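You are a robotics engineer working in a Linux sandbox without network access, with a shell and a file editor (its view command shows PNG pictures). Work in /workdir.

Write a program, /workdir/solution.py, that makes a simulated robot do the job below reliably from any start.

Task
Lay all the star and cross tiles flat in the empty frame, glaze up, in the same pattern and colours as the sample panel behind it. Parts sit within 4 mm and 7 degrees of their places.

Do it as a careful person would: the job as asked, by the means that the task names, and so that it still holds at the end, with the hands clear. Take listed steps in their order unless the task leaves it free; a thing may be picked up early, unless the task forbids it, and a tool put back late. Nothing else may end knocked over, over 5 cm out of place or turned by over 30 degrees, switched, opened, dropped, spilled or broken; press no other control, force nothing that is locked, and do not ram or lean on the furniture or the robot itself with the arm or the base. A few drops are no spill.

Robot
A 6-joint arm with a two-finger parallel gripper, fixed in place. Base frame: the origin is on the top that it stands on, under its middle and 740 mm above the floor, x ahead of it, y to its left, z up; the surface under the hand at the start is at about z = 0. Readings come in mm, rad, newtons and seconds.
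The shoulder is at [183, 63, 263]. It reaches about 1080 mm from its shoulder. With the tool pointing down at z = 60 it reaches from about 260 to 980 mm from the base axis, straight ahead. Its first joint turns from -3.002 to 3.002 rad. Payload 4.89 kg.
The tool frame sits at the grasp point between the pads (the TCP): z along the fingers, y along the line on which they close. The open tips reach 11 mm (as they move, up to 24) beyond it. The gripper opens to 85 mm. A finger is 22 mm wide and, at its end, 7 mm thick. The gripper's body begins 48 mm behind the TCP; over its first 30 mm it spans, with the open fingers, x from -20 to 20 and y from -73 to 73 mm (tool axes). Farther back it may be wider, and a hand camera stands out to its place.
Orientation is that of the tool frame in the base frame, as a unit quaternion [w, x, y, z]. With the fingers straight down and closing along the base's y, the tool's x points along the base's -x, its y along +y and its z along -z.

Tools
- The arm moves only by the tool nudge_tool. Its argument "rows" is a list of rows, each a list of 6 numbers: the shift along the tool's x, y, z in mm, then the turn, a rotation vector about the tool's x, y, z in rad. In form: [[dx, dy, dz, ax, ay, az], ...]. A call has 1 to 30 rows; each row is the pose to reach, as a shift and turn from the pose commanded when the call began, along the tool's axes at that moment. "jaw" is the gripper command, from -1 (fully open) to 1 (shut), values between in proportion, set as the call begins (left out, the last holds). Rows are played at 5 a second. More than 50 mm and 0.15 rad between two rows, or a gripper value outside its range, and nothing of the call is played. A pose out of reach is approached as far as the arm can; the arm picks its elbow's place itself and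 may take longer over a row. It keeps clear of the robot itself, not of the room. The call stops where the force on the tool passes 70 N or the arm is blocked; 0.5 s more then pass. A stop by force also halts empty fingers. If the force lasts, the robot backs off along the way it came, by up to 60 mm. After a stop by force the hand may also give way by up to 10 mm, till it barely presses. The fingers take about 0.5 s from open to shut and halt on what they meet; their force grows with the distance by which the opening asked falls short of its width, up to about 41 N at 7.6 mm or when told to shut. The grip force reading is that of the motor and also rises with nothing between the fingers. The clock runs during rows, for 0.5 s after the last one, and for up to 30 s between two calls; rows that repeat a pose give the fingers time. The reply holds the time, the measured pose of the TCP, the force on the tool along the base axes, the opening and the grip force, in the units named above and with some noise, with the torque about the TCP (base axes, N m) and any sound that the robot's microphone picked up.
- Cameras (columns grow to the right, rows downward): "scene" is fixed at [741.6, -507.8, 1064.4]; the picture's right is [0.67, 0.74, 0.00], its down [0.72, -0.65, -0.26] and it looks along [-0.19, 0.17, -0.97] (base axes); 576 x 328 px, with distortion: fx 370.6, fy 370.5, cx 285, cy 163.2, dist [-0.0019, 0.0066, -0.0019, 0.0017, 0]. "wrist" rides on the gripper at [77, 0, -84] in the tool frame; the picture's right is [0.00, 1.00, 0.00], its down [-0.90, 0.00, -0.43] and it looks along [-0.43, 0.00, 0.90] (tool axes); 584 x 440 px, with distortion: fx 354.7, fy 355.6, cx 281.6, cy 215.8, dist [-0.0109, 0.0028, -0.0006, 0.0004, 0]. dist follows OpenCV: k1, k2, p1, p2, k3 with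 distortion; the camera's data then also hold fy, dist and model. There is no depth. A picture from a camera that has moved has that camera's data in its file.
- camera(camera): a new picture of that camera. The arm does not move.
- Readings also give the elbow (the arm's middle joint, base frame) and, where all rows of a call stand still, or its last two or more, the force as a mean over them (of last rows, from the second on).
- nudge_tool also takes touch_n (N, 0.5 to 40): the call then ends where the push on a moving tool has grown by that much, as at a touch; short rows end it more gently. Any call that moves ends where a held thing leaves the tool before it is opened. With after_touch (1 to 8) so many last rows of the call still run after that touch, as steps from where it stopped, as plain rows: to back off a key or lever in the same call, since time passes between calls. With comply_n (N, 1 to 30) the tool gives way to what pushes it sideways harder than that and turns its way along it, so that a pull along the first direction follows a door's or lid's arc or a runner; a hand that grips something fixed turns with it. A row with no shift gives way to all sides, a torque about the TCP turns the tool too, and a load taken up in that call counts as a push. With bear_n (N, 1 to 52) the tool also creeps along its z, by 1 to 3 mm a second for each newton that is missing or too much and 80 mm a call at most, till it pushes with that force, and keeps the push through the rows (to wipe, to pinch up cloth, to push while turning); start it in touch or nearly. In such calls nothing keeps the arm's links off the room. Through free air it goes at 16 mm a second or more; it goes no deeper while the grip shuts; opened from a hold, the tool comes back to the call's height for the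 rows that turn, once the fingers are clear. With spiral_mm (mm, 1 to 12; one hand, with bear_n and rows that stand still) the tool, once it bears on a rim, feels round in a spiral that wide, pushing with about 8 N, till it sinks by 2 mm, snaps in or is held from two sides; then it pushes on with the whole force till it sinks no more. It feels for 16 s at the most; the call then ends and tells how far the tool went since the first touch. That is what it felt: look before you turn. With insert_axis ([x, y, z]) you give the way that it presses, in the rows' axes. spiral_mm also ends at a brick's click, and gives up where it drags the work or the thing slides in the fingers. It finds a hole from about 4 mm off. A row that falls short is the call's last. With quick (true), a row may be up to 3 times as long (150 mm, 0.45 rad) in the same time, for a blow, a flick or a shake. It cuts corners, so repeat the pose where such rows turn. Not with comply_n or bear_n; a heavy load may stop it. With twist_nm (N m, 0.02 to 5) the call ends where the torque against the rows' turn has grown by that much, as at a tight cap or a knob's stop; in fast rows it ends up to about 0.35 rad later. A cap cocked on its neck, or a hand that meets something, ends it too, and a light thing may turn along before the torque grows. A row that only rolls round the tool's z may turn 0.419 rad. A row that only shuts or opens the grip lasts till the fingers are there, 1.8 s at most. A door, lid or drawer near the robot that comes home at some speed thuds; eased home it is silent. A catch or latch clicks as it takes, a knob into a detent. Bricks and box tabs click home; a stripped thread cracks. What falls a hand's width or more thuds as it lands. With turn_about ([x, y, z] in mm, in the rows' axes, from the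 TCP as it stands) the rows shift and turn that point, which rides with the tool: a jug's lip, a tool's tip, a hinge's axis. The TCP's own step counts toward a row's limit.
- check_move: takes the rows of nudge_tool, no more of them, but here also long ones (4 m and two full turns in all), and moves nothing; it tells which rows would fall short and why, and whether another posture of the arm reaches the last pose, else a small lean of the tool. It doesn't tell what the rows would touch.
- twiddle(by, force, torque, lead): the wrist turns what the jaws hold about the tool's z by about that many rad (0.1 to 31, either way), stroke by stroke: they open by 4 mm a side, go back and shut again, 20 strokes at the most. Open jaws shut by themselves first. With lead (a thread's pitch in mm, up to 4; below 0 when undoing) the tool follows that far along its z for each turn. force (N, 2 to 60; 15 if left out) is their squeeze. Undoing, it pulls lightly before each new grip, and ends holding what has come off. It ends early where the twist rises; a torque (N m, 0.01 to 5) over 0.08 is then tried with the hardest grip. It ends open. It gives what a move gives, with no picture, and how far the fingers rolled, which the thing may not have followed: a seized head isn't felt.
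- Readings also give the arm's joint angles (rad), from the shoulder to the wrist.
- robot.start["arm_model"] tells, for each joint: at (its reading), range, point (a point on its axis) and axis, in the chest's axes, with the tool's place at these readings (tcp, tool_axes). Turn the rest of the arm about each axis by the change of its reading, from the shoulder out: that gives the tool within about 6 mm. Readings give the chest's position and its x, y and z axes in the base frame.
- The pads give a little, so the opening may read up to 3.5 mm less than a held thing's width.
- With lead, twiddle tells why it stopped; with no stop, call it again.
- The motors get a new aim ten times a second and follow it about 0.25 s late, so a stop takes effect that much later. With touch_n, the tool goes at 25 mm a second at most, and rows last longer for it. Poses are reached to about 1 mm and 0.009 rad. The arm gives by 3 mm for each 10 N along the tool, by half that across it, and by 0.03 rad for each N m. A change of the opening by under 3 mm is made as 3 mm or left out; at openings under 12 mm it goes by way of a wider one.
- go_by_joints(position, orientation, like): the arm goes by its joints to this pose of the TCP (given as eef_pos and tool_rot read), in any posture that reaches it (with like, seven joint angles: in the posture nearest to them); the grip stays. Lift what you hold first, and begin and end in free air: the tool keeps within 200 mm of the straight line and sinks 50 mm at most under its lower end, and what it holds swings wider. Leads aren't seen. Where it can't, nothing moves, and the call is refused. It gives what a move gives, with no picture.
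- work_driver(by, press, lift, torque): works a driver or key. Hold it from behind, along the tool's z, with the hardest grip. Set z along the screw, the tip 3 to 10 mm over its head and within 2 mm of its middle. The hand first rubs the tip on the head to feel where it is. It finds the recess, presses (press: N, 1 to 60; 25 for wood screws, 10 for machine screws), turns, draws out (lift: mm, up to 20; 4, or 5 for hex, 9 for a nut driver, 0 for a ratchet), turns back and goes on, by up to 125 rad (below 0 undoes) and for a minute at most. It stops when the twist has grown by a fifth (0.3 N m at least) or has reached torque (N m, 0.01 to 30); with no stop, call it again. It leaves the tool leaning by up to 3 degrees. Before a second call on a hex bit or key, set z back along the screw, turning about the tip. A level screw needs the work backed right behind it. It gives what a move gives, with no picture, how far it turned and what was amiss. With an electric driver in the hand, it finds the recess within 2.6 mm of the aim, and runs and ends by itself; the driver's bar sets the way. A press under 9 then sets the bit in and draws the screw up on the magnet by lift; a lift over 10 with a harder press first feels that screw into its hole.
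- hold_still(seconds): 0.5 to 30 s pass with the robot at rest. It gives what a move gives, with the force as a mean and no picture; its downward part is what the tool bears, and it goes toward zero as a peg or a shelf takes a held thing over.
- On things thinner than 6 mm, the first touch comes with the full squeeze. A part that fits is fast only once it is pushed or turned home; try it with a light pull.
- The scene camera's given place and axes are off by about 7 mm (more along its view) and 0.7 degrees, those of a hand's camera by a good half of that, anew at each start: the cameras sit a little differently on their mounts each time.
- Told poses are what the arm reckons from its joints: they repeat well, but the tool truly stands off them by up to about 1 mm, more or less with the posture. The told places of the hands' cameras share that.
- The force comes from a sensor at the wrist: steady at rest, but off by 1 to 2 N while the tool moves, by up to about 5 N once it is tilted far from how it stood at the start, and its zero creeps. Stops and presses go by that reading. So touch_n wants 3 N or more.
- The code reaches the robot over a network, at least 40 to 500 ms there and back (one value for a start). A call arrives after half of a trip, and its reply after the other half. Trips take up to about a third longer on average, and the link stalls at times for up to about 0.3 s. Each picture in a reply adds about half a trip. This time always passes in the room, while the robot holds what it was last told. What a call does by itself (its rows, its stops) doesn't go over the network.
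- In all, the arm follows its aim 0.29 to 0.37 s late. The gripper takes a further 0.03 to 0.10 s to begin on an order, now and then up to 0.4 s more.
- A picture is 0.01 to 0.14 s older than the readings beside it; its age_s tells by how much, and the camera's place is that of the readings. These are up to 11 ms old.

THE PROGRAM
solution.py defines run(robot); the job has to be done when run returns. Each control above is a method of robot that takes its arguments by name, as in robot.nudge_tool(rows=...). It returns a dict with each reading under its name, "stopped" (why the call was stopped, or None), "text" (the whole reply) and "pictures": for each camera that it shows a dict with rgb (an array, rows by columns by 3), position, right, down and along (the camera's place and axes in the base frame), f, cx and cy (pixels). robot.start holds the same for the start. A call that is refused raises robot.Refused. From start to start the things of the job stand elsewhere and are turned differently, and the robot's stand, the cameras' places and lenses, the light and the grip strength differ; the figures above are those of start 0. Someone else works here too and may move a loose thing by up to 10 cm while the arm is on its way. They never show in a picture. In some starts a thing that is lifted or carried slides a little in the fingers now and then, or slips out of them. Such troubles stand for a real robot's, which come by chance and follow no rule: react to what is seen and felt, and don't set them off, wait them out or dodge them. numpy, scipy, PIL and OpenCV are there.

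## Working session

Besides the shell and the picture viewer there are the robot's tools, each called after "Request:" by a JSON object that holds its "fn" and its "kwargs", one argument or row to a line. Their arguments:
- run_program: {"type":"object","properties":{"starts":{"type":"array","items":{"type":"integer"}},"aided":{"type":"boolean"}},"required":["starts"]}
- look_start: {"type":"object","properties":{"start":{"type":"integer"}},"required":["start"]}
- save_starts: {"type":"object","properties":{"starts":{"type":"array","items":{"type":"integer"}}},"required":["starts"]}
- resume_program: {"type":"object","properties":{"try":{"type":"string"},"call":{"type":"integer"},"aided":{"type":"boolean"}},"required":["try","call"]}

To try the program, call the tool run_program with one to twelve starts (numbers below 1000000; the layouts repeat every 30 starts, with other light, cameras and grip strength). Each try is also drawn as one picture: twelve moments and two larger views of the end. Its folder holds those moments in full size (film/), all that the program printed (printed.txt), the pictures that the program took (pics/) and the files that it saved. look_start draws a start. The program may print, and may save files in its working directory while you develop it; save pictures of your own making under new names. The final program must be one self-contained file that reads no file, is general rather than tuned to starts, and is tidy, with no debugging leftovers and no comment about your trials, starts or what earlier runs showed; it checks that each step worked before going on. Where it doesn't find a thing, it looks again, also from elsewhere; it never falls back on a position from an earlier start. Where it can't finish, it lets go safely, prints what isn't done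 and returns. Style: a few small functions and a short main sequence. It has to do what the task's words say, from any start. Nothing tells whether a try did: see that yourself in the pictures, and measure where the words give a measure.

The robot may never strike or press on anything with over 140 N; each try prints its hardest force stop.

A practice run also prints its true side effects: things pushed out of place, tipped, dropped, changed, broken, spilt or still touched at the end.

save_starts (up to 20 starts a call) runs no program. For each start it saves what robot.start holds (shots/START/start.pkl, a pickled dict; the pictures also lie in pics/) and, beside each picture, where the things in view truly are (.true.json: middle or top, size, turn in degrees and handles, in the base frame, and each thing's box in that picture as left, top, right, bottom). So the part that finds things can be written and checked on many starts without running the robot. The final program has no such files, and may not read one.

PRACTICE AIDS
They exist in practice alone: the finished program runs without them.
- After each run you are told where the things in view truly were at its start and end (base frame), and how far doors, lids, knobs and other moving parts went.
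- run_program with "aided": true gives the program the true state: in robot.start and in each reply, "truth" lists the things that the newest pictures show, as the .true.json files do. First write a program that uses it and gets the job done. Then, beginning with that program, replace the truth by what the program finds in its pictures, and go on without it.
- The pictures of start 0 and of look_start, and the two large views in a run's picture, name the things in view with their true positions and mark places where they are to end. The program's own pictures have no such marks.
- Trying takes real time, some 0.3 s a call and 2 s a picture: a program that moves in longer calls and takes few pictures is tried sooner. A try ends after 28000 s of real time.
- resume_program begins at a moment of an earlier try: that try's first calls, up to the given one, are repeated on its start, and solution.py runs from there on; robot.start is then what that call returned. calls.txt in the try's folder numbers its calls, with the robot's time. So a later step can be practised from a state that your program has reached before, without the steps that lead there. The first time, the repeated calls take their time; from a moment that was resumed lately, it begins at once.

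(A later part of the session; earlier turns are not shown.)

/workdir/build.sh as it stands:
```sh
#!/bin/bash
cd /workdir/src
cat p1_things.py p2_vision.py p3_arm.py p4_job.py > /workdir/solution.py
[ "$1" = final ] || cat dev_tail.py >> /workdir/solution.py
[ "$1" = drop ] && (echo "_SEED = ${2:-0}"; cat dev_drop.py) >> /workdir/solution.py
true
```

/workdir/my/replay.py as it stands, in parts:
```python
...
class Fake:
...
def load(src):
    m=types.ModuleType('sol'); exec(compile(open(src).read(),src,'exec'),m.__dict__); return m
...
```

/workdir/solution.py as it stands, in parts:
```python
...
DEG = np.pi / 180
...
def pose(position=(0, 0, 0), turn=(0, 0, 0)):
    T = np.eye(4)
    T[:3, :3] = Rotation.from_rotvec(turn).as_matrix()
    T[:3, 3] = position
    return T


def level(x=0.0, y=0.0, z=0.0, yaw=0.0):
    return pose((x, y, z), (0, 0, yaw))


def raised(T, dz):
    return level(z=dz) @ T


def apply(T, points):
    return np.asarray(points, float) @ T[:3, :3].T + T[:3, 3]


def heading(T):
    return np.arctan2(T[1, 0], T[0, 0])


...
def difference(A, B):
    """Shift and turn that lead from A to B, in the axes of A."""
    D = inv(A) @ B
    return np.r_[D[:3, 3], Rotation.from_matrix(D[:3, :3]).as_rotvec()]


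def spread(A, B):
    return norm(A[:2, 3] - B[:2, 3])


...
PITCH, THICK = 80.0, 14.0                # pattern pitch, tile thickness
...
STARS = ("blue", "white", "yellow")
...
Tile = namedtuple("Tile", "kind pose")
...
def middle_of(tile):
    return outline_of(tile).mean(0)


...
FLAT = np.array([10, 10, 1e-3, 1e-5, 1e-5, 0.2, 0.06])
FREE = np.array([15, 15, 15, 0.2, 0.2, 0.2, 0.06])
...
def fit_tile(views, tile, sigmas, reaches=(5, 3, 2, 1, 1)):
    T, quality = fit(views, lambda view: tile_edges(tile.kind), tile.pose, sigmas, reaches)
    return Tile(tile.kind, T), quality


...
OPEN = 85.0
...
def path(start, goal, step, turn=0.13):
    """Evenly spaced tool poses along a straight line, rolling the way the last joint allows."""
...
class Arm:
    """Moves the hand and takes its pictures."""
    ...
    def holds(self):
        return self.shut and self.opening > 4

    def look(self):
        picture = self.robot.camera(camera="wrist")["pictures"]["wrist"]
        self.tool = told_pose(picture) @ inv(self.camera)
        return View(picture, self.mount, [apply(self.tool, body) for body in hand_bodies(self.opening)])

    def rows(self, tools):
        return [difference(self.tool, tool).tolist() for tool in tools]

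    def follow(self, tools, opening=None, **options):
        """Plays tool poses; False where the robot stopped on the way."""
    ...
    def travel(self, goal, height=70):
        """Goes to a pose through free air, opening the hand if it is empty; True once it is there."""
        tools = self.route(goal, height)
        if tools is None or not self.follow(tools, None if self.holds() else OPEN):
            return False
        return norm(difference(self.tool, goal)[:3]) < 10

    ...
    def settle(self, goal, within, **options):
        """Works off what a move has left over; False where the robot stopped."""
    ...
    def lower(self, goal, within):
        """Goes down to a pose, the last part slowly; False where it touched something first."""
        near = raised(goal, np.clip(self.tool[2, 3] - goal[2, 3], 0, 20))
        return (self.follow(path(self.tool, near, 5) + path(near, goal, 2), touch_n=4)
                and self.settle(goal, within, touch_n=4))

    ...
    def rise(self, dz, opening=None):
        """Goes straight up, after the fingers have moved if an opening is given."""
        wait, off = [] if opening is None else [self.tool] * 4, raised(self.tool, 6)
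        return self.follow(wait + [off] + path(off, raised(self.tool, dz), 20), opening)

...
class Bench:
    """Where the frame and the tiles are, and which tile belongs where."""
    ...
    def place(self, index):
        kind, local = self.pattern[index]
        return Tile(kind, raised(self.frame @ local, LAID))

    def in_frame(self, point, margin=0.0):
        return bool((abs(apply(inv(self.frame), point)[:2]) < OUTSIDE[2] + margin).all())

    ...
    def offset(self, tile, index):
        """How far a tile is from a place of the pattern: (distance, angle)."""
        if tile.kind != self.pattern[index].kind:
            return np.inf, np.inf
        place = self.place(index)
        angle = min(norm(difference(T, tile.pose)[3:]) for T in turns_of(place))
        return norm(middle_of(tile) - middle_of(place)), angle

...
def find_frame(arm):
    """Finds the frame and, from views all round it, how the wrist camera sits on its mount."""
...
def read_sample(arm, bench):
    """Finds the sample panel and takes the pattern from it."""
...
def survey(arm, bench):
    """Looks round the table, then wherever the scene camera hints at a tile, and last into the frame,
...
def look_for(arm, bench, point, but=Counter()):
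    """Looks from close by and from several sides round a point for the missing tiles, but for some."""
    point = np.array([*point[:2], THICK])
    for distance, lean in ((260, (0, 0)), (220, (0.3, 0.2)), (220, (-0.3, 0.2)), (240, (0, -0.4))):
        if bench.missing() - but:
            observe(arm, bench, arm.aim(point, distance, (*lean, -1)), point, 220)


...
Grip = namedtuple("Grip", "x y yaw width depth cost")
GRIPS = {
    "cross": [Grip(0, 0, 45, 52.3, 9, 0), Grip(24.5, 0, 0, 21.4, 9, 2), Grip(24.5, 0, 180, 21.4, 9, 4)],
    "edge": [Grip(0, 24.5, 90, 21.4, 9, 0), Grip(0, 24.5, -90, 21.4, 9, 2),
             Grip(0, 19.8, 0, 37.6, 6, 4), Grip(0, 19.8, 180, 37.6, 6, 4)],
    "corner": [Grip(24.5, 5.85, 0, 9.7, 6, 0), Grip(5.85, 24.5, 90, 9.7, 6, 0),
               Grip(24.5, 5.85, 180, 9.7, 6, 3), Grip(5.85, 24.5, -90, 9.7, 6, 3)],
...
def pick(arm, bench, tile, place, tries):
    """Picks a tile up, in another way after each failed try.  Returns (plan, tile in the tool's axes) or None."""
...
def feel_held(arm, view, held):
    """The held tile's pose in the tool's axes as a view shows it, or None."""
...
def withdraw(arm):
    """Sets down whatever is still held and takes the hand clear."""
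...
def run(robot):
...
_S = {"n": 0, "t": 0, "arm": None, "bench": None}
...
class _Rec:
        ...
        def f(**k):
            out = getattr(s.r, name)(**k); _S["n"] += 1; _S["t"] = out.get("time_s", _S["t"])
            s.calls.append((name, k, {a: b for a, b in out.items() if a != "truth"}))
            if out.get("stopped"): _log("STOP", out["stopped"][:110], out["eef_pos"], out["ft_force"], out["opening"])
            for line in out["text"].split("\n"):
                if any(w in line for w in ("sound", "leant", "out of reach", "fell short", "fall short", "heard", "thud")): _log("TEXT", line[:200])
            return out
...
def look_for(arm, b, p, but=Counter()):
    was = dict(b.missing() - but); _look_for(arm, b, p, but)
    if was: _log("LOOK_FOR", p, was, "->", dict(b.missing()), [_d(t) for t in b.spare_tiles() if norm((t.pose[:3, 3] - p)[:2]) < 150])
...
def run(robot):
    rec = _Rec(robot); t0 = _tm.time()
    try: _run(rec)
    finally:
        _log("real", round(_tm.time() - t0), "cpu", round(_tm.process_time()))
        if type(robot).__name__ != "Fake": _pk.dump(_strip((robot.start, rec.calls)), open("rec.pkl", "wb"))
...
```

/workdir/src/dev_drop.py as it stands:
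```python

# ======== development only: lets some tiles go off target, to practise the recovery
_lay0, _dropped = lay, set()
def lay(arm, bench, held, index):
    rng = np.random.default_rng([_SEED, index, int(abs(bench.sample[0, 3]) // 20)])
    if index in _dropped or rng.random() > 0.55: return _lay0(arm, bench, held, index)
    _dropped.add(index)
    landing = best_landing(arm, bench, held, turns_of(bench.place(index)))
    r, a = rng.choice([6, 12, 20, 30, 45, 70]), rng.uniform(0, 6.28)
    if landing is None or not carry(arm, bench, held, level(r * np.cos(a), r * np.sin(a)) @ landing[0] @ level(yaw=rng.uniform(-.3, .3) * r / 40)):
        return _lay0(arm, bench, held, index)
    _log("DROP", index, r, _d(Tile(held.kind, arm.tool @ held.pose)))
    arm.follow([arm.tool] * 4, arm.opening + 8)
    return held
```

```bash
cd /workdir && cat > my/t27.py <<'E'
import sys,numpy as np,pickle
sys.path.insert(0,'my'); import replay
np.set_printoptions(suppress=True,precision=1,linewidth=200,sign=' ')
def go(d):
    m=replay.load(d+'/solution.py'); m._log=lambda *a:None
    S={}; rows=[]
    lg=m.let_go
    def let_go(arm,bench,held):
        S['tool']=arm.tool.copy(); S['n']=m._S['n']; S['pend']=S.get('held') is not None and bench.in_frame(arm.tool[:3,3]); S['frame']=bench.frame.copy(); S['tgt']=arm.tool@held.pose
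        lg(arm,bench,held)
    m.let_go=let_go
    fh=m.feel_held
    def feel(arm,view,held):
        r=fh(arm,view,held); S['held']=r
        if r:
            exp=m.Tile(held.kind,arm.tool@held.pose); f,q=m.fit_tile([view],exp,m.FREE,(3,2,1,1))
            S['free']=m.inv(arm.tool)@f.pose
        return r
    m.feel_held=feel
    ob=m.observe
    def observe(arm,bench,view,c,h):
        r=ob(arm,bench,view,c,h)
        if S.pop('pend',None) and bench.in_frame(c):
            k=min(range(18),key=lambda k:np.linalg.norm(m.middle_of(bench.place(k))-c)); p=bench.place(k)
            t=min(bench.tiles,key=lambda t:bench.offset(t,k)[0]); R=S['tool'][:3,:3]; mid=lambda T:m.middle_of(m.Tile(t.kind,T))
            tf,_=m.fit_tile([view],t,m.FREE,(2,1,1))
            p0=m.apply(S['frame']@m.inv(bench.frame),m.middle_of(p))
            rows.append((t.kind,np.r_[(R.T@(m.middle_of(t)-m.middle_of(p)))[:2],(R.T@(mid(S['tool']@S['held'].pose)-p0))[:2],(R.T@(mid(S['tgt'])-p0))[:2],(S['free']-S['held'].pose)[:3,3],(R.T@(p0-m.middle_of(p)))[:2],m.middle_of(tf)[2]-30]))
        return r
    m.observe=observe
    try: m.run(replay.Fake(d))
    except replay.End: pass
    print(d,'  seen | aimed at release | snug | free-flat | frame held-after | z after')
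    for k,r in rows:
        if k in m.STARS: print('  ',r[:2],r[2:4],r[4:6],r[6:9],r[9:11],r[11:])
    for name,kinds in (('stars',m.STARS),('cross',['cross']),('edge',['edge']),('corner',['corner'])):
        A=np.array([r for k,r in rows if k in kinds]); e=A[:,:2]-A[:,2:4]; print('  ',name,'rest mean',e.mean(0),'sd',e.std(0),'free',A[:,6:9].mean(0),'frame',A[:,9:11].mean(0))
for d in sys.argv[1:]: go(d)
E
(python3 my/t27.py runs/010_start9 runs/010_start6 > my/o4.txt &  python3 my/t27.py runs/010_start12 runs/010_start17 > my/o0.txt; wait); cat my/o4.txt my/o0.txt | grep -v "^All\|^Not"
```

```text
runs/010_start9   seen | aimed at release | snug | free-flat | frame held-after | z after
   [ 2.3  0.4] [ 0.3 -0.2] [ 0.4  0.1] [ 0.4  0.  -0.6] [ 0.4 -0.2] [-0.4]
   [-0.9 -1.6] [ 0.5 -1. ] [ 0.2 -0.5] [ 0.  -0.  -0.1] [-0.3  0.3] [ 0.6]
   [-1.8 -1.7] [-1.  -0.7] [-0.7 -0.6] [-0.2 -0.   0.3] [ 0.  -0.1] [-0.]
   [ 1.4 -1.1] [-0.3 -0.1] [-0.3 -0.7] [ 0.2 -0.  -0.3] [ 0.2  0.1] [ 0.5]
   [-0.5 -1.5] [ 0.2 -0.6] [ 0.7 -0.3] [ 0.2 -0.  -0.2] [ 0.  -0.1] [-0.4]
   [ 0.2 -1.1] [-1.4 -0.2] [-1.1 -0.5] [ 0.2  0.  -0.3] [ 0.1 -0. ] [ 0.8]
   stars rest mean [ 0.4 -0.6] sd [ 1.4  0.6] free [ 0.1  0.  -0.2] frame [ 0.1  0. ]
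   cross rest mean [ 0.2 -0.5] sd [ 0.1  0.3] free [-0.3 -0.   0.5] frame [-0.1  0.1]
   edge rest mean [-0.5 -0.2] sd [ 0.5  0.7] free [ 0.   0.1 -0. ] frame [ 0.1  0.2]
   corner rest mean [-0.9 -0.3] sd [ 0.4  0.4] free [ 1.4 -0.2 -2.9] frame [ 0.   0.1]
runs/010_start6   seen | aimed at release | snug | free-flat | frame held-after | z after
   [-2.3  0.2] [-0.4  0.2] [-0. -0.] [ 0.7 -0.  -0.8] [-0.2  0.4] [ 1.1]
   [-1.3 -0.5] [-0.7 -0.2] [-0.7 -0.4] [ 0.9 -0.1 -1.1] [-0.3  0.2] [ 0.8]
   [-0.8 -0.9] [-0.3  0. ] [-0.  0.] [ 0.5  0.  -0.5] [-0.4 -0.8] [-0.2]
   [-0.9 -0.5] [-0.8 -0.2] [-0.5 -0.3] [ 0.5 -0.  -0.5] [-0.  -0.1] [ 0.3]
   [ 0.4 -0.2] [-0.2 -0.2] [ 0.  0.] [ 0.6  0.  -0.8] [ 0.2 -0. ] [ 1.]
   [-0.   0.4] [ 0.3  0.3] [ 0.4 -0.1] [ 0.7 -0.  -0.9] [-0.3 -0. ] [ 1.4]
   stars rest mean [-0.5 -0.2] sd [ 0.8  0.4] free [ 0.6 -0.  -0.8] frame [-0.2 -0.1]
   cross rest mean [-0.4 -0. ] sd [ 0.4  0.1] free [ 0.  -0.  -0.1] frame [-0.1 -0. ]
   edge rest mean [-0.2  0. ] sd [ 0.3  0.3] free [ 0.1  0.1 -0.3] frame [-0.2 -0.1]
   corner rest mean [-0.5  0.3] sd [ 0.4  0. ] free [ 1.  -0.6 -2.2] frame [ 0.1 -0. ]
runs/010_start12   seen | aimed at release | snug | free-flat | frame held-after | z after
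   [ 1.1  0.2] [ 0.2  1.1] [-0.   0.9] [ 0.3  0.  -0.5] [ 0.1 -0.3] [ 0.4]
   [-0.9 -0.8] [ 0.9 -0.4] [ 0.9 -0. ] [ 0.2  0.  -0.3] [-0.4 -0.1] [ 1.3]
   [-0.7 -0. ] [ 0.1  0.2] [ 0.4 -0.1] [-0.  0.  0.] [-0.1  0.1] [ 0.]
   [-1.1  0.3] [ 1.  -0.3] [ 1.3  0. ] [ 0.6  0.  -0.8] [-0.6  0.7] [ 0.5]
   [-0.7  0.1] [ 0.4  0.4] [ 0.1  0.4] [-0.2 -0.   0.2] [ 0.1 -0.2] [-0.1]
   [-2.7 -0.4] [-0.3 -0.9] [-0.1 -0.4] [ 0.6  0.  -0.7] [-1.3  0.3] [ 1.2]
   stars rest mean [-1.2 -0.1] sd [ 1.1  0.5] free [ 0.3  0.  -0.3] frame [-0.4  0.1]
   cross rest mean [-0.8  0. ] sd [ 0.1  0.3] free [-0.2 -0.   0.3] frame [-0.4  0.1]
   edge rest mean [-0.3 -0.1] sd [ 0.5  0.3] free [ 0.1 -0.1 -0.1] frame [-0.1 -0.1]
   corner rest mean [-0.7 -0.1] sd [ 0.8  0.4] free [-0.2  0.   0. ] frame [ 0.1 -0.1]
runs/010_start17   seen | aimed at release | snug | free-flat | frame held-after | z after
   [-0.6  0.8] [-0.1  0.9] [-0.2  0.4] [ 0.4  0.  -0.6] [ 0.1  0. ] [-0.]
   [-0.2  1.2] [ 0.2  0.4] [-0.2  0.4] [ 0.4  0.  -0.6] [ 0.4  0.3] [ 0.8]
   [ 0.9 -0.3] [-0.3 -0.4] [-0.2 -0.5] [ 0.3  0.  -0.2] [ 0.1  0.4] [-0.2]
   [-0.9 -0.1] [ 0.9 -0.3] [ 0.6 -0.7] [ 0.6  0.  -0.9] [-0.3  0.5] [ 0.7]
   [ 0.5  0.6] [-0.1  0.8] [ 0.2  0.5] [ 0.4  0.  -0.4] [-0.5  0.1] [-0.4]
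   [-0.6  0.4] [-0.1  0.4] [-0.2  0.5] [ 0.7  0.  -0.9] [-0.  -0.1] [ 1.1]
   stars rest mean [-0.2  0.1] sd [ 0.9  0.3] free [ 0.5  0.  -0.6] frame [-0.   0.2]
   cross rest mean [-0.4 -0. ] sd [ 0.  0.] free [-0.2 -0.   0.2] frame [ 0.1  0.1]
   edge rest mean [-0.8  0.1] sd [ 0.6  0.3] free [-0.  -0.   0.1] frame [ 0.1  0.3]
   corner rest mean [-0.9  0.5] sd [ 0.4  0.5] free [ 1.  -0.5 -1.9] frame [ 0.2  0. ]
```

```bash
cd /workdir && ./build.sh final && cat >> solution.py <<'E'

def run(robot):
    np.set_printoptions(suppress=True, precision=1, linewidth=200, sign=' ')
    arm = Arm(robot); bench = Bench(find_frame(arm)); read_sample(arm, bench); survey(arm, bench)
    tile = min((t for t in bench.tiles if t.kind in STARS), key=lambda t: spread(t.pose, bench.frame))
    home = tile.pose.copy(); res = {}
    W = [("control", 0.6, 8, None), ("now", 7.3, 8, None), ("small", 7.3, 3.3, None), ("wide", 7.3, 16, None), ("soft", 7.3, 8, 2.5), ("soft small", 7.3, 3.3, 2.5), ("low", 4.8, 8, None)]
    for n in range(9):
        for name, drop, by, soft in W:
            got = pick(arm, bench, tile, bench.place(12 + [p.kind for p in bench.pattern[12:]].index(tile.kind)), 0)
            if got is None: tile = min(bench.tiles, key=lambda t: spread(t.pose, home)); continue
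            held = got[1]; arm.rise(25); seen = feel_held(arm, arm.look(), held)
            if seen is None or not arm.holds():
                arm.rise(40, OPEN); look_for(arm, bench, home[:3, 3]); tile = min(bench.tiles, key=lambda t: spread(t.pose, home)); continue
            held = seen; now = arm.tool @ held.pose
            goal = level(*home[:2, 3], THICK + drop, heading(now)) @ inv(held.pose)
            arm.settle(raised(goal, 10), 0.9); arm.lower(goal, 0.6); width = arm.opening
            if soft: arm.follow([arm.tool] * 3, width - soft)
            T, R = arm.tool @ held.pose, arm.tool[:3, :3]; o = arm.opening
            arm.follow([arm.tool] * 4, width + by); o2 = arm.opening; moved = R.T @ ((arm.tool @ held.pose) - T)[:3, 3]
            arm.rise(50, width + 8)
            tile, q = fit_tile([arm.look()], Tile(held.kind, level(*T[:2, 3], THICK, heading(T))), FLAT); bench.tiles.append(tile)
            e = R.T @ (tile.pose - T)[:3, 3]
            res.setdefault(name, []).append([e[0], e[1], difference(T, tile.pose)[5] / DEG, held.pose[0, 3], moved[0], width, o, o2])
    for name, r in res.items():
        r = np.array(r); print(name, 'mean', r.mean(0), 'sd', r.std(0)[:5]); print('    x', r[:, 0], 'in hand', r[:, 3])
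    withdraw(arm)
E
```

```text
(no output)
```

Request:
{"fn": "run_program", "kwargs": {
  "starts": [6]
}}

```text
start 6: the program ran to its end; ended at 1175 s after 891 calls; force stops 0; side effects: none; picture: runs/012_start6/film.png
truly, at the start (base frame, mm): tile frame middle [215.0, 541.0, 13.0], turned 51.0 degrees; corner tile middle [-3.0, 616.0, 7.0], turned 41.0 degrees; corner tile middle [69.0, 611.0, 7.0], turned 40.0 degrees; corner tile middle [54.0, 694.0, 7.0], turned 69.0 degrees; corner tile middle [110.0, 775.0, 7.0], turned 39.0 degrees; edge tile middle [339.0, 708.0, 7.0], turned 24.0 degrees; edge tile middle [258.0, 794.0, 7.0], turned 37.0 degrees; edge tile middle [189.0, 838.0, 7.0], turned 31.0 degrees; edge tile middle [413.0, 782.0, 7.0], turned -124.0 degrees; edge tile middle [377.0, 860.0, 7.0], turned 68.0 degrees; edge tile middle [191.0, 955.0, 7.0], turned 28.0 degrees; white star tile middle [-84.0, 352.0, 7.0], turned 49.0 degrees; yellow star tile middle [82.0, 367.0, 7.0], turned -118.0 degrees; blue star tile middle [-104.0, 561.0, 7.0], turned 34.0 degrees; blue star tile middle [127.0, 259.0, 7.0], turned 55.0 degrees; yellow star tile middle [-154.0, 451.0, 7.0], turned 61.0 degrees
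truly, at the end (base frame, mm): tile frame middle [215.0, 541.0, 13.0], turned 51.0 degrees; corner tile middle [-3.0, 616.0, 7.0], turned 41.0 degrees; corner tile middle [69.0, 611.0, 7.0], turned 40.0 degrees; corner tile middle [54.0, 694.0, 7.0], turned 69.0 degrees; corner tile middle [110.0, 775.0, 7.0], turned 39.0 degrees; edge tile middle [339.0, 708.0, 7.0], turned 24.0 degrees; edge tile middle [258.0, 794.0, 7.0], turned 37.0 degrees; edge tile middle [189.0, 838.0, 7.0], turned 31.0 degrees; edge tile middle [413.0, 782.0, 7.0], turned -124.0 degrees; edge tile middle [377.0, 860.0, 7.0], turned 68.0 degrees; edge tile middle [191.0, 955.0, 7.0], turned 28.0 degrees; white star tile middle [-84.0, 352.0, 7.0], turned 49.0 degrees; yellow star tile middle [27.0, 306.0, 7.0], turned -123.0 degrees; blue star tile middle [-104.0, 561.0, 7.0], turned 34.0 degrees; blue star tile middle [127.0, 259.0, 7.0], turned 55.0 degrees; yellow star tile middle [-154.0, 451.0, 7.0], turned 61.0 degrees
control mean [ 0.1 -0.1  0.  -0.2  0.1 68.2 68.2 76.4] sd [ 0.2  0.2  0.1  0.3  0.2]
    x [ 0.2  0.1  0.2 -0.1  0.2 -0.3 -0.4  0.3  0.1] in hand [-0.6  0.4 -0.7  0.  -0.4  0.   0.  -0.4 -0.1]
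now mean [-0.7 -0.3 -0.2 -0.1  0.  68.3 68.3 76.4] sd [ 0.8  0.5  0.3  0.2  0.1]
    x [-0.  -0.8 -0.1  1.  -1.5 -1.2 -1.7 -1. ] in hand [ 0.  -0.3 -0.3 -0.2  0.1 -0.  -0.2 -0.2]
small mean [-0.3  0.   1.  -0.2  0.2 59.7 59.7 63.2] sd [ 1.8  0.5  2.7  0.4  0.4]
    x [-0.5  0.7  2.7 -0.9 -2.9 -1.9 -1.4  1.9] in hand [-0.6 -0.1 -0.4 -0.2  0.6  0.3 -0.1 -0.8]
wide mean [-0.2  0.1  0.1  0.1  0.  68.2 68.2 84.5] sd [ 1.9  0.3  0.4  0.7  0. ]
    x [ 1.3  2.  -2.4 -1.5  1.6  1.9 -3.  -1.3] in hand [-0.8  0.1  1.5  0.1 -0.3 -0.5  0.5 -0.1]
soft mean [ 0.8 -0.   0.4 -0.3 -0.  68.1 68.1 76.3] sd [ 0.8  0.6  0.8  0.2  0. ]
    x [ 1.   0.6  2.3  0.7 -0.8  1.   1.2  0.5  0.2] in hand [-0.5 -0.3 -0.9 -0.2 -0.1 -0.4 -0.1 -0.3 -0.2]
soft small mean [-0.8 -0.1 -0.1 -0.1  0.  68.3 68.3 71.7] sd [ 1.4  0.5  0.2  0.4  0. ]
    x [-2.1 -1.3  2.  -1.2 -0.3 -1.9 -0.2 -2.4  0.8] in hand [ 0.4  0.4 -0.8 -0.2 -0.4  0.1 -0.3  0.4 -0.4]
low mean [-0.1 -0.1 -0.  -0.3  0.  68.2 68.2 76.3] sd [ 0.6  0.2  0.3  0.2  0.1]
    x [-0.8 -0.8 -0.2 -0.1 -0.8  0.1  0.1  0.4  0.9] in hand [-0.  -0.1 -0.1 -0.5 -0.6 -0.6 -0.5 -0.1 -0.1]
```

```bash
cd /workdir && ./build.sh final && cat >> solution.py <<'E'

def run(robot):
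    np.set_printoptions(suppress=True, precision=1, linewidth=200, sign=' ')
    arm = Arm(robot); bench = Bench(find_frame(arm)); read_sample(arm, bench); survey(arm, bench)
    tile = min((t for t in bench.tiles if t.kind in STARS), key=lambda t: spread(t.pose, bench.frame))
    home = tile.pose.copy(); res = {}
    W = [("notch 4", Grip(0, 0, 22.5, 68.2, 4, 0)), ("tip 6", Grip(0, 0, 0, 77.2, 6, 0)), ("tip 4.5", Grip(0, 0, 0, 77.2, 4.5, 0))]
    for n in range(12):
        for name, grip in W:
            GRIPS[tile.kind] = [grip]
            got = pick(arm, bench, tile, bench.place(12 + [p.kind for p in bench.pattern[12:]].index(tile.kind)), 0)
            if got is None: print(name, "no pick", arm.opening); tile = min(bench.tiles, key=lambda t: spread(t.pose, home)); continue
            held = got[1]; arm.rise(40); up = arm.tool.copy()
            arm.travel(level(*((bench.frame - home)[:2, 3] * 0.8)) @ up @ level(yaw=0.5), 60); arm.travel(up, 60)
            view = arm.look(); seen = feel_held(arm, view, held)
            if seen is None or not arm.holds():
                print(name, "lost", arm.opening); arm.rise(40, OPEN); survey(arm, bench); tile = min((t for t in bench.tiles if t.kind == tile.kind), key=lambda t: spread(t.pose, home)); continue
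            free = difference(arm.tool @ held.pose, fit_tile([view], Tile(held.kind, arm.tool @ seen.pose), FREE, (2, 1, 1))[0].pose)
            held = seen; now = arm.tool @ held.pose
            goal = level(*home[:2, 3], THICK + grip.depth + 1.3, heading(now)) @ inv(held.pose)
            arm.settle(raised(goal, 10), 0.9); arm.lower(goal, 0.6); width = arm.opening
            T, R = arm.tool @ held.pose, arm.tool[:3, :3]
            arm.rise(50, width + 8)
            tile, q = fit_tile([arm.look()], Tile(held.kind, level(*T[:2, 3], THICK, heading(T))), FLAT); bench.tiles.append(tile)
            e = R.T @ (tile.pose - T)[:3, 3]
            res.setdefault(name, []).append([e[0], e[1], difference(T, tile.pose)[5] / DEG, held.pose[0, 3], width, free[2], norm(free[3:5]) / DEG, free[5] / DEG])
    for name, r in res.items():
        r = np.array(r); print(name, 'mean', r.mean(0), 'sd', r.std(0)); print('    x', r[:, 0], '\n    y', r[:, 1], '\n    tilt', r[:, 6])
    withdraw(arm)
E
```

```text
(no output)
```

Request:
{"fn": "run_program", "kwargs": {
  "starts": [6]
}}

```text
start 6: the program ran to its end; ended at 805 s after 580 calls; force stops 0; side effects: none; picture: runs/013_start6/film.png
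truly, at the start (base frame, mm): tile frame middle [215.0, 541.0, 13.0], turned 51.0 degrees; corner tile middle [-3.0, 616.0, 7.0], turned 41.0 degrees; corner tile middle [69.0, 611.0, 7.0], turned 40.0 degrees; corner tile middle [54.0, 694.0, 7.0], turned 69.0 degrees; corner tile middle [110.0, 775.0, 7.0], turned 39.0 degrees; edge tile middle [339.0, 708.0, 7.0], turned 24.0 degrees; edge tile middle [258.0, 794.0, 7.0], turned 37.0 degrees; edge tile middle [189.0, 838.0, 7.0], turned 31.0 degrees; edge tile middle [413.0, 782.0, 7.0], turned -124.0 degrees; edge tile middle [377.0, 860.0, 7.0], turned 68.0 degrees; edge tile middle [191.0, 955.0, 7.0], turned 28.0 degrees; white star tile middle [-84.0, 352.0, 7.0], turned 49.0 degrees; yellow star tile middle [82.0, 367.0, 7.0], turned -118.0 degrees; blue star tile middle [-104.0, 561.0, 7.0], turned 34.0 degrees; blue star tile middle [127.0, 259.0, 7.0], turned 55.0 degrees; yellow star tile middle [-154.0, 451.0, 7.0], turned 61.0 degrees
truly, at the end (base frame, mm): tile frame middle [215.0, 541.0, 13.0], turned 51.0 degrees; corner tile middle [-3.0, 616.0, 7.0], turned 41.0 degrees; corner tile middle [69.0, 611.0, 7.0], turned 40.0 degrees; corner tile middle [54.0, 694.0, 7.0], turned 69.0 degrees; corner tile middle [110.0, 775.0, 7.0], turned 39.0 degrees; edge tile middle [339.0, 708.0, 7.0], turned 24.0 degrees; edge tile middle [258.0, 794.0, 7.0], turned 37.0 degrees; edge tile middle [189.0, 838.0, 7.0], turned 31.0 degrees; edge tile middle [413.0, 782.0, 7.0], turned -124.0 degrees; edge tile middle [377.0, 860.0, 7.0], turned 68.0 degrees; edge tile middle [191.0, 955.0, 7.0], turned 28.0 degrees; white star tile middle [-84.0, 352.0, 7.0], turned 49.0 degrees; yellow star tile middle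 [83.0, 365.0, 7.0], turned -139.0 degrees; blue star tile middle [-104.0, 561.0, 7.0], turned 34.0 degrees; blue star tile middle [127.0, 259.0, 7.0], turned 55.0 degrees; yellow star tile middle [-154.0, 451.0, 7.0], turned 61.0 degrees
notch 4 lost 85.2
notch 4 lost 85.2
notch 4 lost 85.2
notch 4 mean [-0.9  0.1 -0.4 -0.4 68.5  0.4  0.4 -0.2] sd [ 1.1  0.6  0.6  0.2  0.3  0.2  0.2  0.3]
    x [-0.1 -0.2 -1.8 -2.7 -2.4 -0.8 -0.5  0.4 -0.1] 
    y [-0.3  0.3 -0.   0.1 -0.1  1.4  0.7 -0.9  0.1] 
    tilt [ 0.6  0.4  0.4  0.1  0.6  0.2  0.2  0.7  0.6]
tip 6 mean [ 0.3  0.1  0.3 -0.2 77.2  0.1  0.4  1. ] sd [ 0.4  0.6  0.3  0.6  0.2  0.6  0.2  1.9]
    x [ 0.8  0.2  1.   0.5  0.4 -0.3  0.8 -0.  -0.2  0.4  0.3  0. ] 
    y [-1.   0.1  0.6  0.7  0.7 -0.9  0.1  0.3  0.6  0.3  0.5 -0.4] 
    tilt [ 0.5  0.3  0.2  0.1  0.2  0.2  0.3  0.4  0.2  0.4  0.7  0.6]
tip 4.5 mean [ 0.4  0.2  0.1 -0.2 77.3  0.2  0.3  0.4] sd [ 0.9  0.9  0.1  0.6  0.1  0.7  0.1  1.6]
    x [ 0.9  2.3  0.8  0.4  0.4  0.6 -1.3  0.4  0.7 -0.2 -0.7  0.8] 
    y [ 0.9  1.1  0.2  0.8 -0.2 -1.3  1.1 -0.6  0.9  0.9 -0.1 -1.3] 
    tilt [ 0.3  0.3  0.3  0.2  0.2  0.3  0.2  0.3  0.2  0.5  0.6  0.5]
```

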